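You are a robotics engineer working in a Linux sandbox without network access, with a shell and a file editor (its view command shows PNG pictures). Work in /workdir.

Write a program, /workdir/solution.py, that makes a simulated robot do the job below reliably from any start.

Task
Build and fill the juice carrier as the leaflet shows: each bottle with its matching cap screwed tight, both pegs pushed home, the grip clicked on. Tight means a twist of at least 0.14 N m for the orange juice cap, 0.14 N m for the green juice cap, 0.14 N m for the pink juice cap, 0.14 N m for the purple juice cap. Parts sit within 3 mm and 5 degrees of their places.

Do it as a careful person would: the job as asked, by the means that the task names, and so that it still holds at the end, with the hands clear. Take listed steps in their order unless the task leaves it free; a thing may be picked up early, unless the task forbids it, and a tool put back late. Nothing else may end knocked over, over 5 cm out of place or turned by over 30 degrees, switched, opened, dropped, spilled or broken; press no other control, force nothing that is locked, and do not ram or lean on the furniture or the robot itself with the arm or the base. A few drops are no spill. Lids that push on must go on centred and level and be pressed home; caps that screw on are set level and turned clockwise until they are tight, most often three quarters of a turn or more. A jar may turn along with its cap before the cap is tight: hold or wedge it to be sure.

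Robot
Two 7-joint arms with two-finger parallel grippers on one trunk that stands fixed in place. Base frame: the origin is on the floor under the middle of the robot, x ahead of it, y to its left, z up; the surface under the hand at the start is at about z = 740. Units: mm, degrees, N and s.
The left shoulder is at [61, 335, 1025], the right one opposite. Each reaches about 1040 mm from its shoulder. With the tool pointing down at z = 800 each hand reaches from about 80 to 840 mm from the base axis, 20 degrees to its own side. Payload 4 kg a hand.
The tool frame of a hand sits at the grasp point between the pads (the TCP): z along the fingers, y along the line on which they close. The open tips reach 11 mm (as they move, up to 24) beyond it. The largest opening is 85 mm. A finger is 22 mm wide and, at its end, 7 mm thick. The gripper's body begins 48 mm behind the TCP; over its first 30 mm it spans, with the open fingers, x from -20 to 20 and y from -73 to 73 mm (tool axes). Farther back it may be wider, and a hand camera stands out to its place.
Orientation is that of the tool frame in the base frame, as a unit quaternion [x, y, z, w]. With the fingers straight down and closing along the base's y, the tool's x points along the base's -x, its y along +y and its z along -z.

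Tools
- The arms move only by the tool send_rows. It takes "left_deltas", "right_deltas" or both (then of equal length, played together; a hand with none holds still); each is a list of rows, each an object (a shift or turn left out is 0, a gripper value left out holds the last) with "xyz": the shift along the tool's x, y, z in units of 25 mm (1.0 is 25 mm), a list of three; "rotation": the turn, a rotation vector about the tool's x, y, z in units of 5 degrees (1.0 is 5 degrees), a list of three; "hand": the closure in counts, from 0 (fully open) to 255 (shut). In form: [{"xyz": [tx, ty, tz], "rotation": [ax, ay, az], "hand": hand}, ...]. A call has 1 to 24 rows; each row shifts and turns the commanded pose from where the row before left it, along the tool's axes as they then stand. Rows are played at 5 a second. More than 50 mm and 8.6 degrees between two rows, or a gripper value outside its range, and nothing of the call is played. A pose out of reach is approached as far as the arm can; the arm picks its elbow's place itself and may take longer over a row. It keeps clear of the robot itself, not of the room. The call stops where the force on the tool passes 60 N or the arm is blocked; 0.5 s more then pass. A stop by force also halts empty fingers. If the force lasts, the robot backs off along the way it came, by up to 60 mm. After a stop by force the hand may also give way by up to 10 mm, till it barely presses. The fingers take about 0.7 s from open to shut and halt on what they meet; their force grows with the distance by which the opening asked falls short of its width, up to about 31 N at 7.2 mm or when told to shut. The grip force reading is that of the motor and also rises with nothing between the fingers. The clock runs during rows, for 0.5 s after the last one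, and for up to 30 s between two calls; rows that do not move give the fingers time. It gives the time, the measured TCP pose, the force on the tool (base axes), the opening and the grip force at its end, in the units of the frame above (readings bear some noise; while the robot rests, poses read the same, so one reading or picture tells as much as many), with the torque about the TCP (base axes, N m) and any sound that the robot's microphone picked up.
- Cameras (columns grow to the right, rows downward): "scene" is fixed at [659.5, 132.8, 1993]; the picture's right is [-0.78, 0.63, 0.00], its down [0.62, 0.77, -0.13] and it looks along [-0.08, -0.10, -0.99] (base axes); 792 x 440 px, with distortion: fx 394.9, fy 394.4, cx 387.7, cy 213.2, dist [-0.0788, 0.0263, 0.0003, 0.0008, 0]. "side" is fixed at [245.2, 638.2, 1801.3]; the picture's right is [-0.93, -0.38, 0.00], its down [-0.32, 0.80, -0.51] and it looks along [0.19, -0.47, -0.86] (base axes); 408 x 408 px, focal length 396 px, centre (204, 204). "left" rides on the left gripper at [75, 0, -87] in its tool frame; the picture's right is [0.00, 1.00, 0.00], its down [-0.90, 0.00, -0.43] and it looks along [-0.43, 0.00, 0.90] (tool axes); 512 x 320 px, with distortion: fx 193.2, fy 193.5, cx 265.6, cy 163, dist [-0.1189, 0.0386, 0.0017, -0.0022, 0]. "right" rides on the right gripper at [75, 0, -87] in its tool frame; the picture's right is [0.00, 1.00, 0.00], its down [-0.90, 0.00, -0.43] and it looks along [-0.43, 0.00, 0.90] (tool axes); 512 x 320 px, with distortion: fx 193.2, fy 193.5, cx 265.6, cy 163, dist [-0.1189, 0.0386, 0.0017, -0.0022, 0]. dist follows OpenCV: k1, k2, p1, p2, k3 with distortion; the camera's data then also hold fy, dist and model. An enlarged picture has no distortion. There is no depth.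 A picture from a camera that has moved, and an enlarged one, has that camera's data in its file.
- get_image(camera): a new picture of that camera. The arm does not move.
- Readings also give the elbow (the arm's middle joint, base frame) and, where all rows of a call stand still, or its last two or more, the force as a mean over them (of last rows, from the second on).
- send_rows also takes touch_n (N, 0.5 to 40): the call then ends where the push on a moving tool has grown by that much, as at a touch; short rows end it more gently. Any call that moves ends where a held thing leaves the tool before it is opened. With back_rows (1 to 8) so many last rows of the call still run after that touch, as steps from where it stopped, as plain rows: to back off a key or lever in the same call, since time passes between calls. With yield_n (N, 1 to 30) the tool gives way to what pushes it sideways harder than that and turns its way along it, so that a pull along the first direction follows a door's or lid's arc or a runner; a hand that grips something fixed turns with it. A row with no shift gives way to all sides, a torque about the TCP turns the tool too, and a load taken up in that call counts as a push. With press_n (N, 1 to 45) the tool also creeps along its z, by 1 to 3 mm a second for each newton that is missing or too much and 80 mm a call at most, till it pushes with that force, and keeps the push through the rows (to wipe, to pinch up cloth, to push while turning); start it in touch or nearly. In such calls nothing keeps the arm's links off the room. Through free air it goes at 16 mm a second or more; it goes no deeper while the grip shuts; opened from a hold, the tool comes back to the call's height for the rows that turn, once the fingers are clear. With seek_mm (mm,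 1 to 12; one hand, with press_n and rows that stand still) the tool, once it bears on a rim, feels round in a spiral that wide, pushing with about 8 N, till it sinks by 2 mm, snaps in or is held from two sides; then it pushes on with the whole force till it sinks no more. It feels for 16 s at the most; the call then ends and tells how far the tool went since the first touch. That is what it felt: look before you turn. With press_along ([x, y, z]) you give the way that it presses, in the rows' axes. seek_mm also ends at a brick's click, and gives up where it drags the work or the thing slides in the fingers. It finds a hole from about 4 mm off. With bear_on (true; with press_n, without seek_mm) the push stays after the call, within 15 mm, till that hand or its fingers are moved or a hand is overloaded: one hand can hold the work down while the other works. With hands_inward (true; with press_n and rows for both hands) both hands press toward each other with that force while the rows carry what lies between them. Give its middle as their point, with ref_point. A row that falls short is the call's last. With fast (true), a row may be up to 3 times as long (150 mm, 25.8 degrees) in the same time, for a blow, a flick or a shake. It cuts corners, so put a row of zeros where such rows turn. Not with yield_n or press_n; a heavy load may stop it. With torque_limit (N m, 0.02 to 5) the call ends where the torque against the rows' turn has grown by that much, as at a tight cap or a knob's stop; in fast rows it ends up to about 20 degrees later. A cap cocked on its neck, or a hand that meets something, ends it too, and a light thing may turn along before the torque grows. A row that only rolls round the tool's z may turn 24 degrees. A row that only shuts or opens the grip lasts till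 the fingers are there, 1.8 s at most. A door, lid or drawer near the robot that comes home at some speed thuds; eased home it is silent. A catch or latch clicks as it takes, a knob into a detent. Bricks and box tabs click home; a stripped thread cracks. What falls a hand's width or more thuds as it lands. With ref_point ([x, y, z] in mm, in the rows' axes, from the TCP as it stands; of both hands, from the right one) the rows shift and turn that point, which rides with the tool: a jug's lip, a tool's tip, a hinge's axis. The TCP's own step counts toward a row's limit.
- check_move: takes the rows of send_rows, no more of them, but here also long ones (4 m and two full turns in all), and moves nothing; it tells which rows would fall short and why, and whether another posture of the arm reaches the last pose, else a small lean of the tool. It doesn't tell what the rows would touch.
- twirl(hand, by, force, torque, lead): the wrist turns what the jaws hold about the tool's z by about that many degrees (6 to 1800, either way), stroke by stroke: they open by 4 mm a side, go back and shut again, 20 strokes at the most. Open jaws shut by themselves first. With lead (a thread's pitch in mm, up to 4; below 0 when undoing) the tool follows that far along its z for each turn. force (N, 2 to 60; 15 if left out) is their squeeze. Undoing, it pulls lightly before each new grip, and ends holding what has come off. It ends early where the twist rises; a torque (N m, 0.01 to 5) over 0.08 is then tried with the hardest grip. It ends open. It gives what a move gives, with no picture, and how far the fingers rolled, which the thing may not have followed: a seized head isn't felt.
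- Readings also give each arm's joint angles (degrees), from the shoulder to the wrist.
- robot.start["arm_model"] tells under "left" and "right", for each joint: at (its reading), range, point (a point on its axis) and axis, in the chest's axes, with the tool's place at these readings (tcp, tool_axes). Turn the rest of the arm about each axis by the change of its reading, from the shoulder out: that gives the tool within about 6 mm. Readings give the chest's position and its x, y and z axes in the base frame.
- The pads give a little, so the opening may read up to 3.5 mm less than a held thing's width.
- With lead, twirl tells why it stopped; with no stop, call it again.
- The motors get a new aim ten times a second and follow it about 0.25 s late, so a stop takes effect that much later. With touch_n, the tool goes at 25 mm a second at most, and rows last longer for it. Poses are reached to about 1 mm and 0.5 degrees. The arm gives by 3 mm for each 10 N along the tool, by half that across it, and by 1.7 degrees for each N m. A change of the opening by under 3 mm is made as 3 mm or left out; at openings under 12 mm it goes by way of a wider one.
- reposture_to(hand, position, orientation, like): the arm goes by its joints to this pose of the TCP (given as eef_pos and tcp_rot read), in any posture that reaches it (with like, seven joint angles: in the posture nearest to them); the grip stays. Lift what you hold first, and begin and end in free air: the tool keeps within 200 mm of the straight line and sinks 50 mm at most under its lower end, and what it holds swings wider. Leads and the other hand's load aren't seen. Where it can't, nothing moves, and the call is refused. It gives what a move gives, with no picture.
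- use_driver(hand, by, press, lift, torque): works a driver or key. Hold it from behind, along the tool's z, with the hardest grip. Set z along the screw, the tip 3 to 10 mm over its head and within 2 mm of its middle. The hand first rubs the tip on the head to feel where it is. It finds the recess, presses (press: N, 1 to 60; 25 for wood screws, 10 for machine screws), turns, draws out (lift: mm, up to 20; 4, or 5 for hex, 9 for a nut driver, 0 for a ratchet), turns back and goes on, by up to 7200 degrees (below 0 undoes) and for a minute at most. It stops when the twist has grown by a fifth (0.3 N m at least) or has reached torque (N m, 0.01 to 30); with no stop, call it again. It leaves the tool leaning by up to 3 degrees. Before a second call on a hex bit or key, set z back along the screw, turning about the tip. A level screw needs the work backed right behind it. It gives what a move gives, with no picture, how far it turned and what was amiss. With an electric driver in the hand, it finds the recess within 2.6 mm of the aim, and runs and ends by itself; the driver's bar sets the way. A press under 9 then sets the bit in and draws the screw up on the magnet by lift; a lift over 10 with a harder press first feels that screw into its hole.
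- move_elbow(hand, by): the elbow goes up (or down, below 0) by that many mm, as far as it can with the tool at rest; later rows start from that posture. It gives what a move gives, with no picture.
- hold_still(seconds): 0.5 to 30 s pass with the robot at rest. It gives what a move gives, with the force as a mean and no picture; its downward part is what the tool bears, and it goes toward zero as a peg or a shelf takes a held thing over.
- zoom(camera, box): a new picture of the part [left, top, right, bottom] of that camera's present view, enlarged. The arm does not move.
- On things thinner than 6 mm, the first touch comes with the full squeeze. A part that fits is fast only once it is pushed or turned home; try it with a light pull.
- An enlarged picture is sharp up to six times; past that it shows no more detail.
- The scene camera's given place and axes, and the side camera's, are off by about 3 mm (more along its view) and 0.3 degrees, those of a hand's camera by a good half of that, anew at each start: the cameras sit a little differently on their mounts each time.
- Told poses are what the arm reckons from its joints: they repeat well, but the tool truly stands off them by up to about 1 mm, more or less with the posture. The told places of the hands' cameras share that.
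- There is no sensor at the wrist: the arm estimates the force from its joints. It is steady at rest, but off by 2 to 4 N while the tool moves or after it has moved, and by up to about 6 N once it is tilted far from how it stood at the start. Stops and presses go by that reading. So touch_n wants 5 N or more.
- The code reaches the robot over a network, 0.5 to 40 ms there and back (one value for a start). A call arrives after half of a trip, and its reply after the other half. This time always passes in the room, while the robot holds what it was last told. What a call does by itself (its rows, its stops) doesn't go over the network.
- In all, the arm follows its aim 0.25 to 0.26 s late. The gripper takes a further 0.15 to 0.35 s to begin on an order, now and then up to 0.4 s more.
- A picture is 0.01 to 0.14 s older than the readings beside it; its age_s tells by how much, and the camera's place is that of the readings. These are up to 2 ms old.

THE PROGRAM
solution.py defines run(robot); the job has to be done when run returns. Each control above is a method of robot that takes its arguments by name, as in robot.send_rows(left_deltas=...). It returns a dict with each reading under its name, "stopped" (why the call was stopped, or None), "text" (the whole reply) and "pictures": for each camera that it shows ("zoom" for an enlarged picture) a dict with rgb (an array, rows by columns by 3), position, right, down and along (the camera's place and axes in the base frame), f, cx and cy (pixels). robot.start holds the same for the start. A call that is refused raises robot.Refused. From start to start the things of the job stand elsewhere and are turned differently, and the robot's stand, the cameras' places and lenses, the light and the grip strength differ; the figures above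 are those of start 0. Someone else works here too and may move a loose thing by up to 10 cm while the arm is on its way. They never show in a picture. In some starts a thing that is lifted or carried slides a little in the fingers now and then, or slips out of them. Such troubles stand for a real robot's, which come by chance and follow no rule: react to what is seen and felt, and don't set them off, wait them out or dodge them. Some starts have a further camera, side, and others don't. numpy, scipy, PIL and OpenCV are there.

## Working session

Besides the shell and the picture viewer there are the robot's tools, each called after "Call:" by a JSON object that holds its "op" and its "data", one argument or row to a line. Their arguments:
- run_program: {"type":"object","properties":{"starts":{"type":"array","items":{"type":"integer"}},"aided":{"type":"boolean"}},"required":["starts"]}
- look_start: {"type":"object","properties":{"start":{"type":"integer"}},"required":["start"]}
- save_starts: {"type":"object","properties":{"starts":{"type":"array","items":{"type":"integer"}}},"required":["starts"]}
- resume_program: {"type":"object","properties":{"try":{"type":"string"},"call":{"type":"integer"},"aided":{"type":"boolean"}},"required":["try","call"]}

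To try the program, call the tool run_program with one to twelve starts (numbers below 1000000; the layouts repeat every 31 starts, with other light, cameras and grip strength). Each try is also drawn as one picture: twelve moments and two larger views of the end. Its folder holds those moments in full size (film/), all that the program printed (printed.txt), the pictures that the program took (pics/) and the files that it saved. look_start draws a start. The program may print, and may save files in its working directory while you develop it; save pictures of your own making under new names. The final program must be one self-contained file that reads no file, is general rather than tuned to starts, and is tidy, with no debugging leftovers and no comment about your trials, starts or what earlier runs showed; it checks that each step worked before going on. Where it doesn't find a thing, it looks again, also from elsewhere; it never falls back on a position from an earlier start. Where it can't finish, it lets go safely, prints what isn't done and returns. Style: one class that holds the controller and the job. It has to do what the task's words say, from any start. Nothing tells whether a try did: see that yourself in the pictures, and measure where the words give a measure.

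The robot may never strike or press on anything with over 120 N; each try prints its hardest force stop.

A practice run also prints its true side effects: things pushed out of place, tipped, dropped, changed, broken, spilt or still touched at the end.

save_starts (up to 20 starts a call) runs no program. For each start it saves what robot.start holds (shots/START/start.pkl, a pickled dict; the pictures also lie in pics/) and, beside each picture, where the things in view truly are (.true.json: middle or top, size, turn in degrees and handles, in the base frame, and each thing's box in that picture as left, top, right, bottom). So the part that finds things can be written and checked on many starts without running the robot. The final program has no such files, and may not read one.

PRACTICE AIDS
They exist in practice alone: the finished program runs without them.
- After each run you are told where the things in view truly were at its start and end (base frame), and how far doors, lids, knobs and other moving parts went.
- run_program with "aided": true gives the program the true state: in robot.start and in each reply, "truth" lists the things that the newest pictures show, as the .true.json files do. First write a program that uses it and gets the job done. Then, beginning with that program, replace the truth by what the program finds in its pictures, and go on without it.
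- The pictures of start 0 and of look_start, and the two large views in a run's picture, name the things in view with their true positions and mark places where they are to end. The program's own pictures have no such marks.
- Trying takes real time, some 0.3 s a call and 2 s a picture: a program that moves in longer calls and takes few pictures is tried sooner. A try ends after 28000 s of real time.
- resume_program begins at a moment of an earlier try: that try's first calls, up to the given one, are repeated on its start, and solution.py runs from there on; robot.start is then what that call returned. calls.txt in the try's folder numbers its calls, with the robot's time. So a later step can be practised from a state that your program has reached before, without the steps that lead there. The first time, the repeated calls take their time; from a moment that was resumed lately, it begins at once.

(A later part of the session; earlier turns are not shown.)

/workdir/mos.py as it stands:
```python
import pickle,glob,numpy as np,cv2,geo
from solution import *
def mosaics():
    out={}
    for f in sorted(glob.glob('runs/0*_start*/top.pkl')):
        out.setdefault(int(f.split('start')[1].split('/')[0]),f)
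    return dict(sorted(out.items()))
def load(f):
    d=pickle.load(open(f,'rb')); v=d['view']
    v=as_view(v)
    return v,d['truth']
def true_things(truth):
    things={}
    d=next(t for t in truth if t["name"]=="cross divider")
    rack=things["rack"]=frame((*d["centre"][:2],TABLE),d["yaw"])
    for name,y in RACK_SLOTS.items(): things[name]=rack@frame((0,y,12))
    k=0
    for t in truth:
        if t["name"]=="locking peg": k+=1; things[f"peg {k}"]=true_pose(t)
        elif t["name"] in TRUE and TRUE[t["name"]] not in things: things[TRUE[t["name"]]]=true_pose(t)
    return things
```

```bash
cd /workdir && ls runs | tail -5 && sed -n 1,75p runs/034_start6/log.txt | cut -c1-220
```

```text
033_start3
033_start5
033_start6
034_start0
034_start6
== placing the base call 0 clock 0.0 real 0 cpu 1
  f001 top(11): lel 0.51 AT [894, -125, 740] -3 d999 bab 1.16 AT [519, -15, 740] 59 d999 rar 0.57 AT [680, 174, 740] -120 d1020 puc 0.97 AT [605, -194, 740] -0 d999 pic 0.98 AT [764, -259, 740] 0 d999 orc 0.81 AT [785, -
  f002 inspect1 base: sup 0.93/711 col 0.97 at [516.4 -22.1 740.3] 59.0 d [-7.5 -1.4  0.3] [ 0. -0.  0.]
   take base left [483. -77. 816.   0.  -0. 149.] [ 44.  50.   0.  72.   0.  58. -13.]
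  f003 inspect1 base: sup 0.90/706 col 0.98 at [519.8 -22.9 738.3] 59.1 d [ 1.1 -3.3 -2. ] [-0.   0.   0.1]
   [22] shut left 13.9 [ 0.1 -1.2  0.9]
  f004 check_load1 base: sup 0.72/591 col -1.00 at [4.423e+02 2.000e-01 7.575e+02] 108.3 d [ 0.  -0.6  1. ] [-0.4  0.5 -0.1]
   [27] lower short -0.3 [-0.6 -1.  -2.8]
  f005 calibrate1 base: sup 0.90/824 col 0.99 at [438.7  -2.1 738.2] 108.2 d [-1.6  1.9 -1.8] [ 0.  -0.   0.2]
  f006 calibrate1 base: sup 0.92/825 col -1.00 at [438.7  -2.1 737.8] 108.2 d [-1.6  1.9 -2.2] [ 0.1 -0.   0.2]
  f007 calibrate1 base: sup 0.82/661 col 0.99 at [441.9  -2.9 738.7] 108.1 d [-3.3 -0.9 -1.3] [-0.   0.   0.1]
  f008 calibrate1 base: sup 0.86/661 col -1.00 at [441.9  -2.9 738.3] 108.1 d [-3.3 -0.9 -1.7] [-0.   0.   0.1]
  f009 calibrate1 base: sup 0.84/739 col 0.98 at [4.420e+02 3.000e-01 7.386e+02] 107.9 d [-0.3 -2.  -1.4] [-0.  -0.  -0.1]
  f010 calibrate1 base: sup 0.87/739 col -1.00 at [4.419e+02 3.000e-01 7.382e+02] 107.9 d [-0.3 -1.9 -1.8] [-0.1  0.  -0.1]
   calibrated left [-1.6  0.1 -1.5] [-0.01 -0.11 -0.01] [440.5  -1.2 739.6]
  f011 calibrate1 base: sup 0.96/743 col 0.99 at [442.8  -2.5 740.3] 108.0 d [-1.9 -1.8  0.6] [ 0.   0.  -0.1]
  f012 calibrate1 base: sup 0.96/743 col -1.00 at [442.7  -2.5 740.4] 108.0 d [-1.9 -1.7  0.8] [ 0.1  0.1 -0.1]
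  f013 calibrate1 base: sup 0.97/715 col 0.98 at [439.2  -1.5 740.6] 108.0 d [0.1 1.3 0.9] [-0.  -0.  -0.1]
  f014 calibrate1 base: sup 0.97/715 col -1.00 at [439.3  -1.4 740.9] 108.0 d [0.1 1.2 1.3] [-0.  -0.  -0.1]
  f015 calibrate1 base: sup 0.97/713 col 0.99 at [440.4   2.1 740.4] 108.1 d [ 3.1 -0.9  0.8] [-0. -0.  0.]
  f016 calibrate1 base: sup 0.97/712 col -1.00 at [440.5   2.1 740.7] 108.1 d [ 3.1 -0.9  1.1] [-0.2 -0.1  0. ]
   calibrated right [2.8 1.1 1.1] [-0.02 -0.17 -0.03] [ 4.412e+02 -4.000e-01  7.399e+02]
== plain slat 1 call 45 clock 96.8 real 79 cpu 8
  f017 top(9): lel 0.51 bab 1.14 rar 0.59 puc 0.97 pic 0.99 orc 0.82 grc 1.02 pub 0.70 pib 1.02 orb 0.83 grb 0.82 pe1 0.85 pe2 0.90 grg 1.01
  truth: carrier base (441, -1, 779, -72, 0)
   take plain slat 1 left [586. 220. 796.  -0.   0. 240.] [ 12.  46.   0.  86.  -0.  48. -73.]
  f018 inspect1 plain slat 1: sup 0.93/132 col 1.00 at [587.2 219.8 752.1] -120.0 d [-0.5  0.6  0.1] [-0.   0.  -0.1]
   [60] shut left 5.9 [0.5 0.3 1. ]
  f019 line_up1 base: sup 0.92/629 col 0.98 at [440.5  -1.  739.5] 108.2 d [-0.3  0.9 -0.4] [-0.   0.   0.1]
  f020 side_view1 base: sup 0.86/628 col -1.00 at [440.7   0.  739.4] 108.2 d [ 1.  -0.5 -0.1] [ 0. -0. -0.]
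  f021 check_load2 plain slat 1: sup 0.86/285 col -1.00 at [361.7 -29.5 825.6] 108.0 d [ 2.2 -0.2  0.3] [-0.1  0.1 -0. ]
   [71] lower short 1.1 [-0.3  0.8  3.3]
  f022 misfit1 base: sup 0.91/616 col 0.98 at [ 4.429e+02 -4.000e-01  7.394e+02] 108.1 d [-0.1 -2.5 -0.1] [-0.  -0.  -0.1]
  f023 side_view1 base: sup 0.84/612 col -1.00 at [4.432e+02 6.000e-01 7.394e+02] 108.0 d [ 0.8 -0.5 -0. ] [-0. -0. -0.]
  f024 misfit2 plain slat 1: sup 0.96/175 col 1.00 at [384.7 -19.8 751.7] 108.0 d [-0.4 -1.   0.3] [ 0.2 -0.1 -0. ]
== plain slat 2 call 75 clock 144.8 real 133 cpu 13
  f025 top(11): lel 0.51 bab 1.13 rar 0.62 puc 0.97 pic 1.01 orc 0.81 grc 1.01 pub 0.69 pib 1.02 orb 0.84 grb 0.82 pe1 0.84 pe2 0.89 grg 1.01
  truth: carrier base (443, 0, 779, -72, 0); plain slat (385, -19, 767, 108, 0)
   take plain slat 2 left [645. 187. 796.  -3.  -4. 240.] [ 14.  50.   0.  76.  -2.  48. -72.]
  f026 inspect1 plain slat 2: sup 0.97/95 col 0.99 at [649.4 184.7 752. ] -119.8 d [-0.7  1.3 -0.1] [0.  0.  0.2]
   [92] shut left 5.9 [0.9 0.  0.9]
  f027 line_up1 base: sup 0.92/595 col 0.91 at [443.3  -0.8 738.9] 107.9 d [-0.5 -0.2 -0.5] [-0.   0.  -0.1]
  f028 side_view1 base: sup 0.93/821 col -1.00 at [4.441e+02 7.000e-01 7.396e+02] 107.9 d [ 1.1 -1.2  0.7] [-0.  0. -0.]
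  f029 check_load2 plain slat 2: sup 0.82/292 col -1.00 at [529.6  26.2 824.1] 108.3 d [ 0.2 -0.6  0.9] [ 0.2 -0.1 -0. ]
   [102] stopped in row 13 (left hand): TOUCH; the commanded pose now lies on the row's line, as fa [] 
   [105] lower short 1.2 [0.2 0.4 3.5]
  f030 misfit1 base: sup 0.92/538 col 0.97 at [ 4.428e+02 -7.000e-01  7.389e+02] 107.8 d [ 0.2  0.4 -0. ] [-0.  -0.  -0.2]
  f031 side_view1 base: sup 0.93/753 col -1.00 at [4.436e+02 4.000e-01 7.396e+02] 107.7 d [ 0.9 -1.1  0.7] [-0.   0.  -0.1]
  f032 misfit2 plain slat 2: sup 0.99/234 col 1.00 at [502.   18.2 750.8] 107.9 d [-0.   0.2 -0.2] [-0.4  0.1  0.1]
== green slat 1 call 109 clock 208.7 real 202 cpu 19
  f033 top(11): lel 0.51 bab 1.08 rar 0.70 puc 0.97 pic 0.97 orc 0.83 grc 1.01 pub 0.70 pib 1.01 orb 0.83 grb 0.81 pe1 0.83 pe2 0.90 grg 1.02
  truth: green slat (560, 237, 767, -120, 0); plain slat+ (502, 18, 767, 108, 0); green slat+ (621, 202, 767, -120, 0); cross divider (682, 167, 782, -120, 0); handle board (717, 147, 844, -120, 0)
   take green slat 1 left [558. 237. 790.  -0.  -0. 240.] [ 11.  44.   0.  93.  -0.  43. -71.]
  f034 inspect1 green slat 1: sup 0.95/132 col 0.98 at [560.1 235.7 752.1] -119.9 d [0.2 2.2 0.1] [-0.   0.  -0.1]
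   [126] shut left 5.9 [ 0.7 -2.1  0.4]
  f035 line_up1 base: sup 0.92/565 col 0.98 at [ 4.426e+02 -3.000e-01  7.388e+02] 107.8 d [ 0.5  0.1 -0.1] [0.  0.  0.1]
  f036 side_view1 base: sup 0.84/587 col -1.00 at [4.425e+02 5.000e-01 7.393e+02] 107.8 d [ 0.8 -0.1  0.5] [ 0. -0. -0.]
  f037 check_load2 green slat 1: sup 0.75/291 col -1.00 at [361.1 -28.9 824. ] 107.9 d [ 1.7 -0.2  0.7] [-0.2 -0.1 -0.1]
   [137] lower short 1.4 [ 0.1 -0.1  4.7]
  f038 misfit1 base: sup 0.93/585 col 0.97 at [4.427e+02 2.000e-01 7.389e+02] 107.7 d [ 0.5 -0.2  0.1] [ 0.   0.  -0.1]
  f039 side_view1 base: sup 0.84/561 col -1.00 at [442.7   1.4 739.2] 107.7 d [ 1.  -0.4  0.3] [ 0. -0. -0.]
  f040 misfit2 green slat 1: sup 0.98/273 col 0.86 at [384.1 -19.  781.5] 108.0 d [-0.5 -0.8  0.6] [1.  0.  0.3]
== green slat 2 call 141 clock 266.4 real 263 cpu 25
  f041 top(11): lel 0.51 bab 1.04 rar 0.81 puc 0.97 pic 1.00 orc 0.81 grc 1.01 pub 0.67 pib 1.02 orb 0.82 grb 0.81 pe1 0.83 pe2 0.90 grg 1.01
  truth: green slat (384, -19, 797, 108, 0)
   take green slat 2 left [621. 201. 790.  -0.  -0. 240.] [ 13.  51.   0.  77.   0.  52. -74.]
  f042 inspect1 green slat 2: sup 0.96/132 col 0.99 at [621.1 202.4 752.1] -119.9 d [-1.5 -0.5  0. ] [0. 0. 0.]
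   [158] shut left 5.9 [-0.4  0.   1.5]
  f043 line_up1 base: sup 0.90/546 col 0.89 at [ 4.429e+02 -1.000e-01  7.390e+02] 107.7 d [-0.4 -0.1  0. ] [-0.  0. -0.]
  f044 side_view1 base: sup 0.91/698 col -1.00 at [444.1   1.2 739.9] 107.7 d [ 0.8 -1.5  0.9] [-0.  -0.  -0.1]
  f045 check_load2 green slat 2: sup 0.77/292 col -1.00 at [527.   27.7 823.5] 107.6 d [-1.1 -0.3  0.4] [ 0.2  0.5 -0. ]
   [169] lower short 1.5 [ 0.6 -0.4  4.6]
  f046 misfit1 base: sup 0.90/569 col 0.96 at [ 4.437e+02 -1.000e-01  7.389e+02] 107.6 d [-0.3 -0.7 -0.1] [-0.   0.  -0.1]
  f047 side_view1 base: sup 0.90/664 col -1.00 at [445.3   1.1 739.8] 107.6 d [ 0.7 -1.9  0.9] [-0. -0. -0.]
  f048 misfit2 green slat 2: sup 1.00/237 col 0.87 at [503.2  18.8 780.7] 107.7 d [ 0.  -0.  -0.3] [-0.8  0.   0.1]
```

```bash
cd /workdir && ls runs | grep -E '^03' | tr '\n' ' '; for d in runs/03[0-4]_*; do echo "## $d $(tail -1 $d/log.txt | cut -c1-80)"; grep -n -B4 -E 'slipped|left the tool' $d/log.txt | cut -c1-200 | head -24; done; cat runs/034_start6/printed.txt | head -20
```

```text
030_start1 030_start10 030_start11 030_start12 030_start2 030_start4 030_start5 030_start6 030_start8 030_start9 031_start1 031_start2 032_start1 033_start0 033_start3 033_start5 033_start6 034_start0 034_start6 ## runs/030_start1 
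## runs/030_start10 
## runs/030_start11 
## runs/030_start12 
## runs/030_start2 
## runs/030_start4 
## runs/030_start5 
## runs/030_start6 
## runs/030_start8 
## runs/030_start9 
## runs/031_start1    [669] None ['stops so far: 1'] [[-23.6, 29.8, 62.7, 90.3, -27.1, 76.4, 41.4]]
## runs/031_start2 == clearing the hands call 486 clock 1004.1 real 1097 cpu 93
193-   [364] twirl 900 the grip shut on nothing 290.0 ['fingers rolled: 290.0', 'strokes: 2']
194-   [365] shut right 0.0 [ 0.4 -0.8  0.9]
195-   [366] twirl -600 the jaws are shut, and hold nothing 0.0 ['fingers rolled: 0.0', 'strokes: 0']
196-   [367] shut right 0.0 [ 0.4 -0.8  1. ]
197:!! green cap Setback('the green cap slipped out of the fingers')
## runs/032_start1 
## runs/033_start0 == clearing the hands call 607 clock 1113.4 real 1321 cpu 117
234-   [483] press [([439.5, 94.8, 821.9], [-1.3, 18.3, 4.3], -0.01), ([421.7, -86.1, 812.6], [-4.9, -25.2, 5.9], 0.05)]
235-   [484] press [([439.5, 94.7, 822.0], [-1.2, 22.2, 5.1], -0.04), ([422.6, -85.8, 811.5], [-3.0, -25.6, 1.4], 0.15)]
236-   [485] press [([440.6, 95.0, 822.2], [-1.4, 26.8, 5.9], -0.18), ([423.3, -85.1, 810.6], [-4.3, -30.0, 4.5], 0.21)]
237-   [486] press [([440.7, 95.3, 822.3], [-0.7, 0.6, 0.3], 0.06), ([421.3, -85.5, 808.8], [0.7, -1.5, 0.1], 0.02)]
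238:   [486] stopped in row 5 (right hand): the held thing left the tool; the commanded pose is now the [] [[34.8, 37.1, 29.1, 114.6, -62.5, 49.4, -47.0], [41.1, 36.1, 30.5, 121.1, -70.4, 41.6, -51.0]
## runs/033_start3 == clearing the hands call 609 clock 1116.7 real 1327 cpu 93
189-  truth: grape juice bottle (558, 63, 811, 106, 0)
190-   take pink cap right [ 722. -281.  765.   -0.   -0. -180.] [ 5. 64.  0. 51.  0. 65. -5.]
191-  f091 inspect pink cap: sup 0.56/77 col 1.00 at [ 725.6 -280.5  740.1] 0.0 d [3.9 0.5 0.1] [-0.  0.  0.]
192-   [361] shut right 36.4 [1.2 1.7 1.5]
193:   [363] stopped in row 14 (right hand): the held thing left the tool; the commanded pose is now th [] [[22.0, 50.8, -2.1, 58.3, 2.1, 71.0, 79.3]]
194:!! pink cap Setback('the pink cap slipped out of the fingers')
## runs/033_start5 == clearing the hands call 626 clock 1155.1 real 1383 cpu 126
111-  truth: guava juice bottle (500, -59, 811, -73, 0)
112-   take orange bottle left [746.  16. 865.  -4. -14. 163.] [ 26.  61.   0.  41.   3.  63. -10.]
113-  f063 inspect orange bottle: sup 0.83/77 col 0.55 at [747.5  16.2 740.2] 44.1 d [-0.6  2.7  0.2] [0.  0.  1.2]
114-   [238] shut left 28.8 [0.2 2.6 2.9]
115:   [239] stopped in row 4 (left hand): the held thing left the tool; the commanded pose is now the  [] [[28.8, 59.4, 10.6, 39.9, -7.4, 66.3, -6.4]]
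116:!! orange bottle Setback('the orange bottle slipped out of the fingers')
--
282-   [561] press [([486.6, 59.4, 820.0], [2.7, 16.6, 6.4], -0.03), ([440.6, -120.7, 814.5], [-7.1, -19.7, 4.8], 0.25)]
283-   [562] press [([486.9, 59.3, 820.2], [2.5, 20.8, 7.0], -0.12), ([440.1, -120.2, 814.0], [-9.4, -24.5, 7.5], 0.47)]
284-   [563] press [([487.9, 59.6, 820.5], [3.9, 23.9, 6.7], -0.18), ([441.0, -119.7, 813.3], [-9.6, -27.5, 5.7], 0.48)]
285-   [564] press [([488.0, 59.5, 820.6], [0.2, 1.5, 0.9], 0.02), ([441.9, -120.2, 812.5], [0.0, -1.0, 0.2], 0.18)]
286:   [564] stopped in row 4 (right hand): the held thing left the tool; the commanded pose is now the [] [[36.3, 45.3, 33.4, 100.3, -62.7, 61.8, -44.8], [16.5, 32.5, 3.1, 122.1, -60.4, 25.9, -63.8]]
## runs/033_start6 == clearing the hands call 283 clock 473.0 real 463 cpu 48
98-  truth: carrier base (440, -4, 779, -73, 0); plain slat (381, -22, 767, 107, 0); green slat (381, -22, 797, 107, 0); plain slat+ (500, 14, 767, 107, 0); green slat+ (605, 209, 763, -120, 130)
99-   take green slat 2 left [620. 202. 790.   0.  -0. 240.] [ 13.  51.   0.  77.   0.  52. -73.]
100-  f049 inspect green slat 2: sup 0.81/132 col 0.54 at [618.2 204.5 752.2] -120.0 d [-1.2 -2.6 -0. ] [ 0.   0.  -0.1]
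101-   [188] shut left 6.9 [-1.   0.9  7.7]
102:   [189] stopped in row 4 (left hand): the held thing left the tool; the commanded pose is now the  [] [[24.3, 49.3, 22.1, 77.5, -19.9, 56.9, -58.4]]
103:!! green slat 2 Setback('the green slat 2 slipped out of the fingers')
## runs/034_start0   truth: green juice cap (581, -175, 747, -17, 0)
## runs/034_start6 == clearing the hands call 754 clock 1580.8 real 1680 cpu 128
305-   [684] press [([445.4, 93.7, 820.6], [2.5, 14.3, 2.9], -0.06), ([450.6, -89.2, 815.0], [-0.4, -22.7, 1.1], 0.19)]
306-   [685] press [([445.7, 94.1, 820.6], [1.1, 19.6, 4.5], -0.08), ([450.8, -88.9, 814.3], [0.1, -24.9, -0.5], 0.32)]
307-   [686] press [([445.7, 94.0, 820.7], [0.9, 23.2, 4.7], -0.12), ([450.8, -89.1, 814.8], [-0.8, -29.3, 3.1], 0.31)]
308-   [687] press [([445.8, 94.0, 820.6], [2.6, -0.6, 2.8], 0.01), ([450.5, -89.1, 814.8], [-0.5, -5.2, -1.4], 0.17)]
309:   [688] stopped in row 3 (right hand): the held thing left the tool; the commanded pose is now the [] [[14.7, 35.7, -0.6, 113.1, -44.8, 33.6, -65.2]]
/workdir/runs/034_start6
peg 1: there is no way to take the peg 1
The carrier is done.tail: cannot open 'runs/030_start1/log.txt' for reading: No such file or directory
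grep: runs/030_start1/log.txt: No such file or directory
tail: cannot open 'runs/030_start10/log.txt' for reading: No such file or directory
grep: runs/030_start10/log.txt: No such file or directory
tail: cannot open 'runs/030_start11/log.txt' for reading: No such file or directory
grep: runs/030_start11/log.txt: No such file or directory
tail: cannot open 'runs/030_start12/log.txt' for reading: No such file or directory
grep: runs/030_start12/log.txt: No such file or directory
tail: cannot open 'runs/030_start2/log.txt' for reading: No such file or directory
grep: runs/030_start2/log.txt: No such file or directory
tail: cannot open 'runs/030_start4/log.txt' for reading: No such file or directory
grep: runs/030_start4/log.txt: No such file or directory
tail: cannot open 'runs/030_start5/log.txt' for reading: No such file or directory
grep: runs/030_start5/log.txt: No such file or directory
tail: cannot open 'runs/030_start6/log.txt' for reading: No such file or directory
grep: runs/030_start6/log.txt: No such file or directory
tail: cannot open 'runs/030_start8/log.txt' for reading: No such file or directory
grep: runs/030_start8/log.txt: No such file or directory
tail: cannot open 'runs/030_start9/log.txt' for reading: No such file or directory
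grep: runs/030_start9/log.txt: No such file or directory
tail: cannot open 'runs/032_start1/log.txt' for reading: No such file or directory
grep: runs/032_start1/log.txt: No such file or directory
```

```bash
cd /workdir && grep -E '^==' runs/034_start6/log.txt | cut -c1-100; grep -E '^==' runs/034_start0/log.txt | cut -c1-100; head -30 runs/034_start6/calls.txt | cut -c1-150; cat dry.py | head -60
```

```text
== placing the base call 0 clock 0.0 real 0 cpu 1
== plain slat 1 call 45 clock 96.8 real 79 cpu 8
== plain slat 2 call 75 clock 144.8 real 133 cpu 13
== green slat 1 call 109 clock 208.7 real 202 cpu 19
== green slat 2 call 141 clock 266.4 real 263 cpu 25
== divider call 173 clock 323.4 real 320 cpu 30
== purple bottle call 216 clock 409.0 real 399 cpu 35
== pink bottle call 249 clock 465.2 real 453 cpu 40
== orange bottle call 282 clock 528.2 real 511 cpu 45
== green bottle call 315 clock 588.1 real 567 cpu 49
== purple cap call 349 clock 645.8 real 623 cpu 54
== pink cap call 389 clock 757.9 real 764 cpu 59
== orange cap call 426 clock 867.2 real 890 cpu 65
== green cap call 479 clock 1001.7 real 1043 cpu 74
== handle call 532 clock 1138.8 real 1198 cpu 84
== peg 1 call 569 clock 1217.0 real 1278 cpu 89
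== drawing back call 602 clock 1278.2 real 1334 cpu 97
== peg 1 call 602 clock 1278.2 real 1334 cpu 97
== peg 2 call 646 clock 1373.5 real 1455 cpu 108
== pressing the pegs call 691 clock 1452.3 real 1561 cpu 113
== grip call 709 clock 1490.7 real 1591 cpu 117
== clicking the grip call 730 clock 1535.9 real 1639 cpu 122
== clearing the hands call 752 clock 1572.7 real 1676 cpu 128
== clearing the hands call 754 clock 1580.8 real 1680 cpu 128
== base call 0 clock 0.0 real 0 cpu 1
== drop green slat 1 call 65 clock 127.7 real 111 cpu 12
== right green slat 1 call 81 clock 158.2 real 140 cpu 16
== drop pink cap call 119 clock 239.4 real 232 cpu 29
== right pink cap call 137 clock 270.9 real 262 cpu 32
== drop pink bottle call 175 clock 348.3 real 344 cpu 47
== right pink bottle call 188 clock 374.9 real 371 cpu 51
== drop plain slat 1 call 213 clock 424.9 real 419 cpu 60
== right plain slat 1 call 230 clock 455.2 real 446 cpu 64
== drop grip call 242 clock 475.2 real 469 cpu 72
== right grip call 254 clock 508.5 real 495 cpu 76
== drop divider call 269 clock 535.5 real 520 cpu 84
== right divider call 290 clock 584.8 real 561 cpu 89
== drop peg 1 call 335 clock 702.2 real 689 cpu 103
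== right peg 1 call 350 clock 726.1 real 712 cpu 106
== drop green cap call 359 clock 746.3 real 731 cpu 112
== right green cap call 372 clock 779.0 real 760 cpu 115
1 5.5 s send_rows
2 8.0 s send_rows
3 13.3 s send_rows
4 15.8 s send_rows
5 15.8 s get_image
6 15.8 s zoom
7 15.9 s zoom
8 15.9 s zoom
9 16.0 s zoom
10 16.0 s zoom
11 16.1 s zoom
12 24.6 s send_rows
13 26.6 s send_rows
14 26.6 s zoom
15 32.3 s send_rows
16 34.2 s send_rows
17 39.6 s send_rows
18 42.1 s send_rows
19 42.1 s zoom
20 44.0 s send_rows
21 46.3 s send_rows
22 47.6 s send_rows
23 48.9 s send_rows
24 51.9 s send_rows
25 51.9 s get_image
26 53.0 s send_rows
27 54.5 s send_rows
28 55.8 s send_rows
29 57.1 s send_rows
30 62.6 s send_rows
import sys,time
from mos import *
L=pickle.load(open('tmp/layouts_all.pkl','rb'))
class Dry(CarrierJob):
    def __init__(s,lay):
        s.table=TABLE; s.things=dict(lay); s.racked=list(RACK_SLOTS); s.built=[]; s.held={h:None for h in SIDE}; s.log=[]; s.finished=[]; s.scene_error=1
        for b,y in RACK_SLOTS.items(): s.things[b]=lay['rack']@frame((0,y,12))
        s.mount_error={'left':1}; s.aim={h:np.eye(4) for h in SIDE}
    def survey(s,w): pass
    def calibrate(s,h): pass
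    def choose(s,*a,**k):
        r=super().choose(*a,**k); s.last=r; return r
    def relocate(s,name,hand,hold,goal):
        if hand is None: raise Setback('no way to move '+name)
        s.log.append(f"<{name} {hand[0]} {s.last[0]:.0f} {place_of(s.things[name])[:2].round().astype(int).tolist()}>{place_of(goal)[:2].astype(int).tolist()}>"); s.things[name]=goal
    def do(s,name,goals,rise,hands=SIDE):
        hand,hold,goal=s.plan(name,goals,rise,hands)
        s.log.append(f"{name[:2]}{name.split()[-1][0]}:{hand[0]}{s.last[0]:.0f}"+('L' if is_level(goal@hold['pose']) else ''))
        s.things[name]=goal; s.built.append(name); s.racked=[n for n in s.racked if n!=name]
    def insert(s,name,seats,mouths,aside,hands=SIDE,lift=25): s.do(name,s.seats(name,*seats),mouths[0]+8)
    def inspect(s,hand,name,tool,*a): s.log.append(f"push:{hand[0]}{strain(hand,tool@frame(85*Z)):.0f}"); s.tl=tool
    def slide(s,hand,goal,*a,**k): 
        if k.get('touch_n'): s.tl=goal
        return True
    def tool(s,hand): return s.tl
    def fit_cap(s,name):
        b=name.replace('cap','bottle'); s.do(name,[s.pose(b)@frame(CAP_HEIGHT*Z,y) for y in range(0,360,30)],20)
        p=s.pose('base'); s.note('base',p@frame(yaw=-5.5))
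    def fit_peg(s,name):
        leftmost = max((peg for peg in PEGS if peg in s.things), key=lambda peg: s.pose(peg)[1, 3])
        hand = min(SIDE, key=lambda hand: (s.peg_in(hand) is not None, (hand == "left") != (name == leftmost)))
        s.do(name,[s.wall(hand)@frame(PEG_SEAT+10*X)],20,[hand])
        o=OTHER[hand]; b=s.wall(o) @ grasp((WALL, 0, 59.5), 44, 44, 180, -25, inset=0)["pose"] @ frame(11 * X)
        look=upright_tool(hand, place_of(s.wall(hand)@frame(PEG_SEAT)) + 180 * Z) @ frame(-75 * X)
        s.log.append(f"(b{strain(o,b):.0f},{strain(o,frame(15*s.wall(o)[:3,0])@b@frame(-60*Z)):.0f},c{s.clearance(b,44,s.obstacles('base',*s.built)):.0f} l{strain(hand,look):.0f})")
    def press_pegs(s,_): pass
    def click_grip(s,_): pass
    def fit_grip(s,name): s.do(name,s.seats(name,frame(183*Z)),30)
if __name__=='__main__':
  for k in ([int(a) for a in sys.argv[1:]] or sorted(L)):
    j=Dry(L[k]); t=time.time()
    for _,name,step in j.steps():
        if name not in j.things: j.log.append('?'+name); continue
        try: step(name)
        except Setback as e: j.log.append(f"!!{e}!!"); del j.things[name]; j.racked=[n for n in j.racked if n!=name]
    print(k,' '.join(j.log),f"{time.time()-t:.0f}s",flush=True)
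```

```bash
cd /workdir && awk '/^== handle/,/^== peg 2/' runs/034_start6/log.txt | grep -v 'press \[' | cut -c1-230; grep -hE 'top\(' runs/03[1-4]_*/log.txt | grep -oE '[a-z0-9]{3} [0-9.]+ AT \[[^]]*\] -?[0-9]+ d[0-9]{1,3}\b' | grep -v d999 | head -40
```

```text
== handle call 532 clock 1138.8 real 1198 cpu 84
  f124 top(7): lel 0.52 bab 0.75 rar 0.85 pe1 0.85 pe2 0.93 grg 1.02
  truth: carrier base (444, 3, 779, -88, 0); plain slat (381, 1, 767, 92, 0); green slat (381, 1, 797, 92, 0); plain slat+ (506, 4, 767, 92, 0); green slat+ (506, 4, 797, 92, 0); cross divider (443, 3, 782, -178, 0); mango juice b
  f125 inspect1 base: sup 0.69/262 col 0.80 at [442.9   2.3 739.7] 91.9 d [-1.   1.  -0.1] [ 0.  -0.   0.2]
   take handle left [705. 156. 927. -44. -78.  61.] [  4.  59.   0. 118.  25. -88.  89.]
   [544] reposture left [ -3.  30.   0. 133.  33. -76.  81.] [-2.5, 29.4, 1.6, 133.0, 34.5, -75.4, 79.4] None []
  f126 inspect1 handle: sup 0.69/304 col 0.93 at [717.9 147.4 751.4] -120.4 d [ 1.   0.9 -0.6] [-0.  -0.  -1.1]
   [549] shut left 20.1 [ 3.6  1.1 -2.2]
  f127 line_up1 base: sup 0.00/0 col 0.00 at [442.9   2.3 739.7] 91.9 d [-0. -0.  0.] [ 0.  0. -0.]
  f128 side_view1 base: sup 0.83/258 col -1.00 at [443.9   3.5 740. ] 91.9 d [ 1.1 -1.   0.3] [-0.  0. -0.]
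  f129 check_load2 handle: sup 0.72/513 col -1.00 at [441.4   1.1 885.6] -87.4 d [ 1.6  0.2 -1.4] [-0.1 -0.6  0.1]
   [560] lower short -0.0 [ 4.6  1.6 -3. ]
   [563] lower short 0.3 [ 2.8  1.7 -2.4]
   [566] lower short 0.6 [ 2.2  1.5 -1.9]
  f130 misfit1 base: sup 0.77/130 col 0.97 at [444.6   3.2 739.6] 91.9 d [ 0.9 -1.7 -0.1] [-0. -0.  0.]
  f131 misfit1 handle: sup 0.75/166 col 0.77 at [444.7   4.2 751.7] -89.0 d [-1.1  0.6  0.1] [-0.3 -0.1 -0.9]
== peg 1 call 569 clock 1217.0 real 1278 cpu 89
   [574] reposture left [48. 19.  0. 76.  0. 86. 15.] [47.3, 18.2, 0.1, 76.3, 0.0, 85.6, 15.9] None []
  f132 top(14): lel 0.51 bab 0.84 rar 0.75 AT [589, 218, 740] 60 d107 pe1 0.85 pe2 0.93 grg 1.02
  truth: handle board (444, 3, 844, -88, 0)
   take peg 1 left [860. 305. 767.   5. -19. 195.] [  5.  72.   0.  36.   8.  53. -24.]
  f133 inspect1 peg 1: sup 0.82/72 col 0.99 at [867.5 294.2 739.8] -75.0 d [ 2.7 -1.1 -0.2] [ 0.  -0.  -0.3]
   [589] shut left 38.3 [1.  0.3 0.2]
  f134 check_load1 peg 1: sup 0.85/93 col -1.00 at [454.9 300.5 758.7] -150.0 d [-0.  -0.4  0.5] [ 0.  -0.2  0. ]
   [594] lower short 0.2 [ 1.6 -0.8  3.4]
  f135 top(6): lel 0.51 bab 0.85 rar 0.76 pe1 0.90 AT [749, 389, 740] -158 d307 pe2 0.84 AT [452, 302, 740] -150 d309 grg 1.01
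  truth: locking peg (463, 305, 748, -151, 0)
!! peg 1 Setback('there is no way to take the peg 1')
== drawing back call 602 clock 1278.2 real 1334 cpu 97
== peg 1 call 602 clock 1278.2 real 1334 cpu 97
  f137 HUNT peg 1 at [452. 299. 760.] views 3: sup 0.70/322 col 0.96 mid [462.9 305.  747.6] up [ 0.   -0.01 -1.  ] cpu 104
  f136 top(1): lel 0.51 bab 0.85 rar 0.75 pe2 0.90 AT [749, 389, 740] -158 d309 grg 1.01
   take peg 1 right [442. 293. 769.  14. -24.  29.] [ 65.  60.   0.  68.  31.  33. 120.]
  f138 inspect1 peg 1: sup 0.89/91 col 0.99 at [454.6 301.6 739.8] -150.7 d [-1.5 -1.1 -0.2] [0.  0.  0.1]
   [617] shut right 15.8 [ 1.1 -0.7  1. ]
  f139 line_up1 base: sup 1.00/102 col 0.81 at [443.9   4.  740.2] 91.6 d [0.8 0.7 0.6] [-0.   0.  -0.3]
  f140 side_view1 base: sup 0.75/219 col -1.00 at [442.4   2.3 738.8] 91.6 d [-1.6  1.5 -1.4] [ 0.  0. -0.]
  f141 check_load2 peg 1: sup 0.67/111 col -1.00 at [ 447.4 -110.4  791.8] -88.0 d [ 0.7  0.3 -1.5] [-0.  -0.  -0.1]
   [628] lower short 1.4 [ 0.5 -6.   0.8]
  f142 fit_peg1 base: sup 0.88/111 col 0.75 at [443.9   5.  740.4] 91.8 d [ 1.  -0.   0.2] [-0.  -0.   0.1]
   [644] squeeze short -1.5
== peg 2 call 646 clock 1373.5 real 1455 cpu 108
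pic 0.07 AT [642, -525, 740] -0 d28
pic 0.00 AT [0, 0, 740] 0 d804
pic 0.00 AT [0, 0, 740] 0 d804
pic 0.00 AT [0, 0, 740] 0 d804
pic 0.00 AT [0, 0, 740] 0 d804
pic 0.00 AT [0, 0, 740] 0 d804
pic 0.00 AT [0, 0, 740] 0 d804
pic 0.00 AT [0, 0, 740] 0 d804
pic 0.00 AT [0, 0, 740] 0 d804
pe2 0.87 AT [533, 528, 740] 134 d260
pic 0.00 AT [0, 0, 740] 0 d804
pe2 0.95 AT [519, 269, 740] -4 d260
pic 0.00 AT [0, 0, 740] 0 d804
grg 0.21 AT [1023, -8, 740] 89 d398
pic 0.00 AT [0, 0, 740] 0 d804
rar 0.75 AT [589, 218, 740] 60 d107
pe1 0.90 AT [749, 389, 740] -158 d307
pe2 0.84 AT [452, 302, 740] -150 d309
pe2 0.90 AT [749, 389, 740] -158 d309
```

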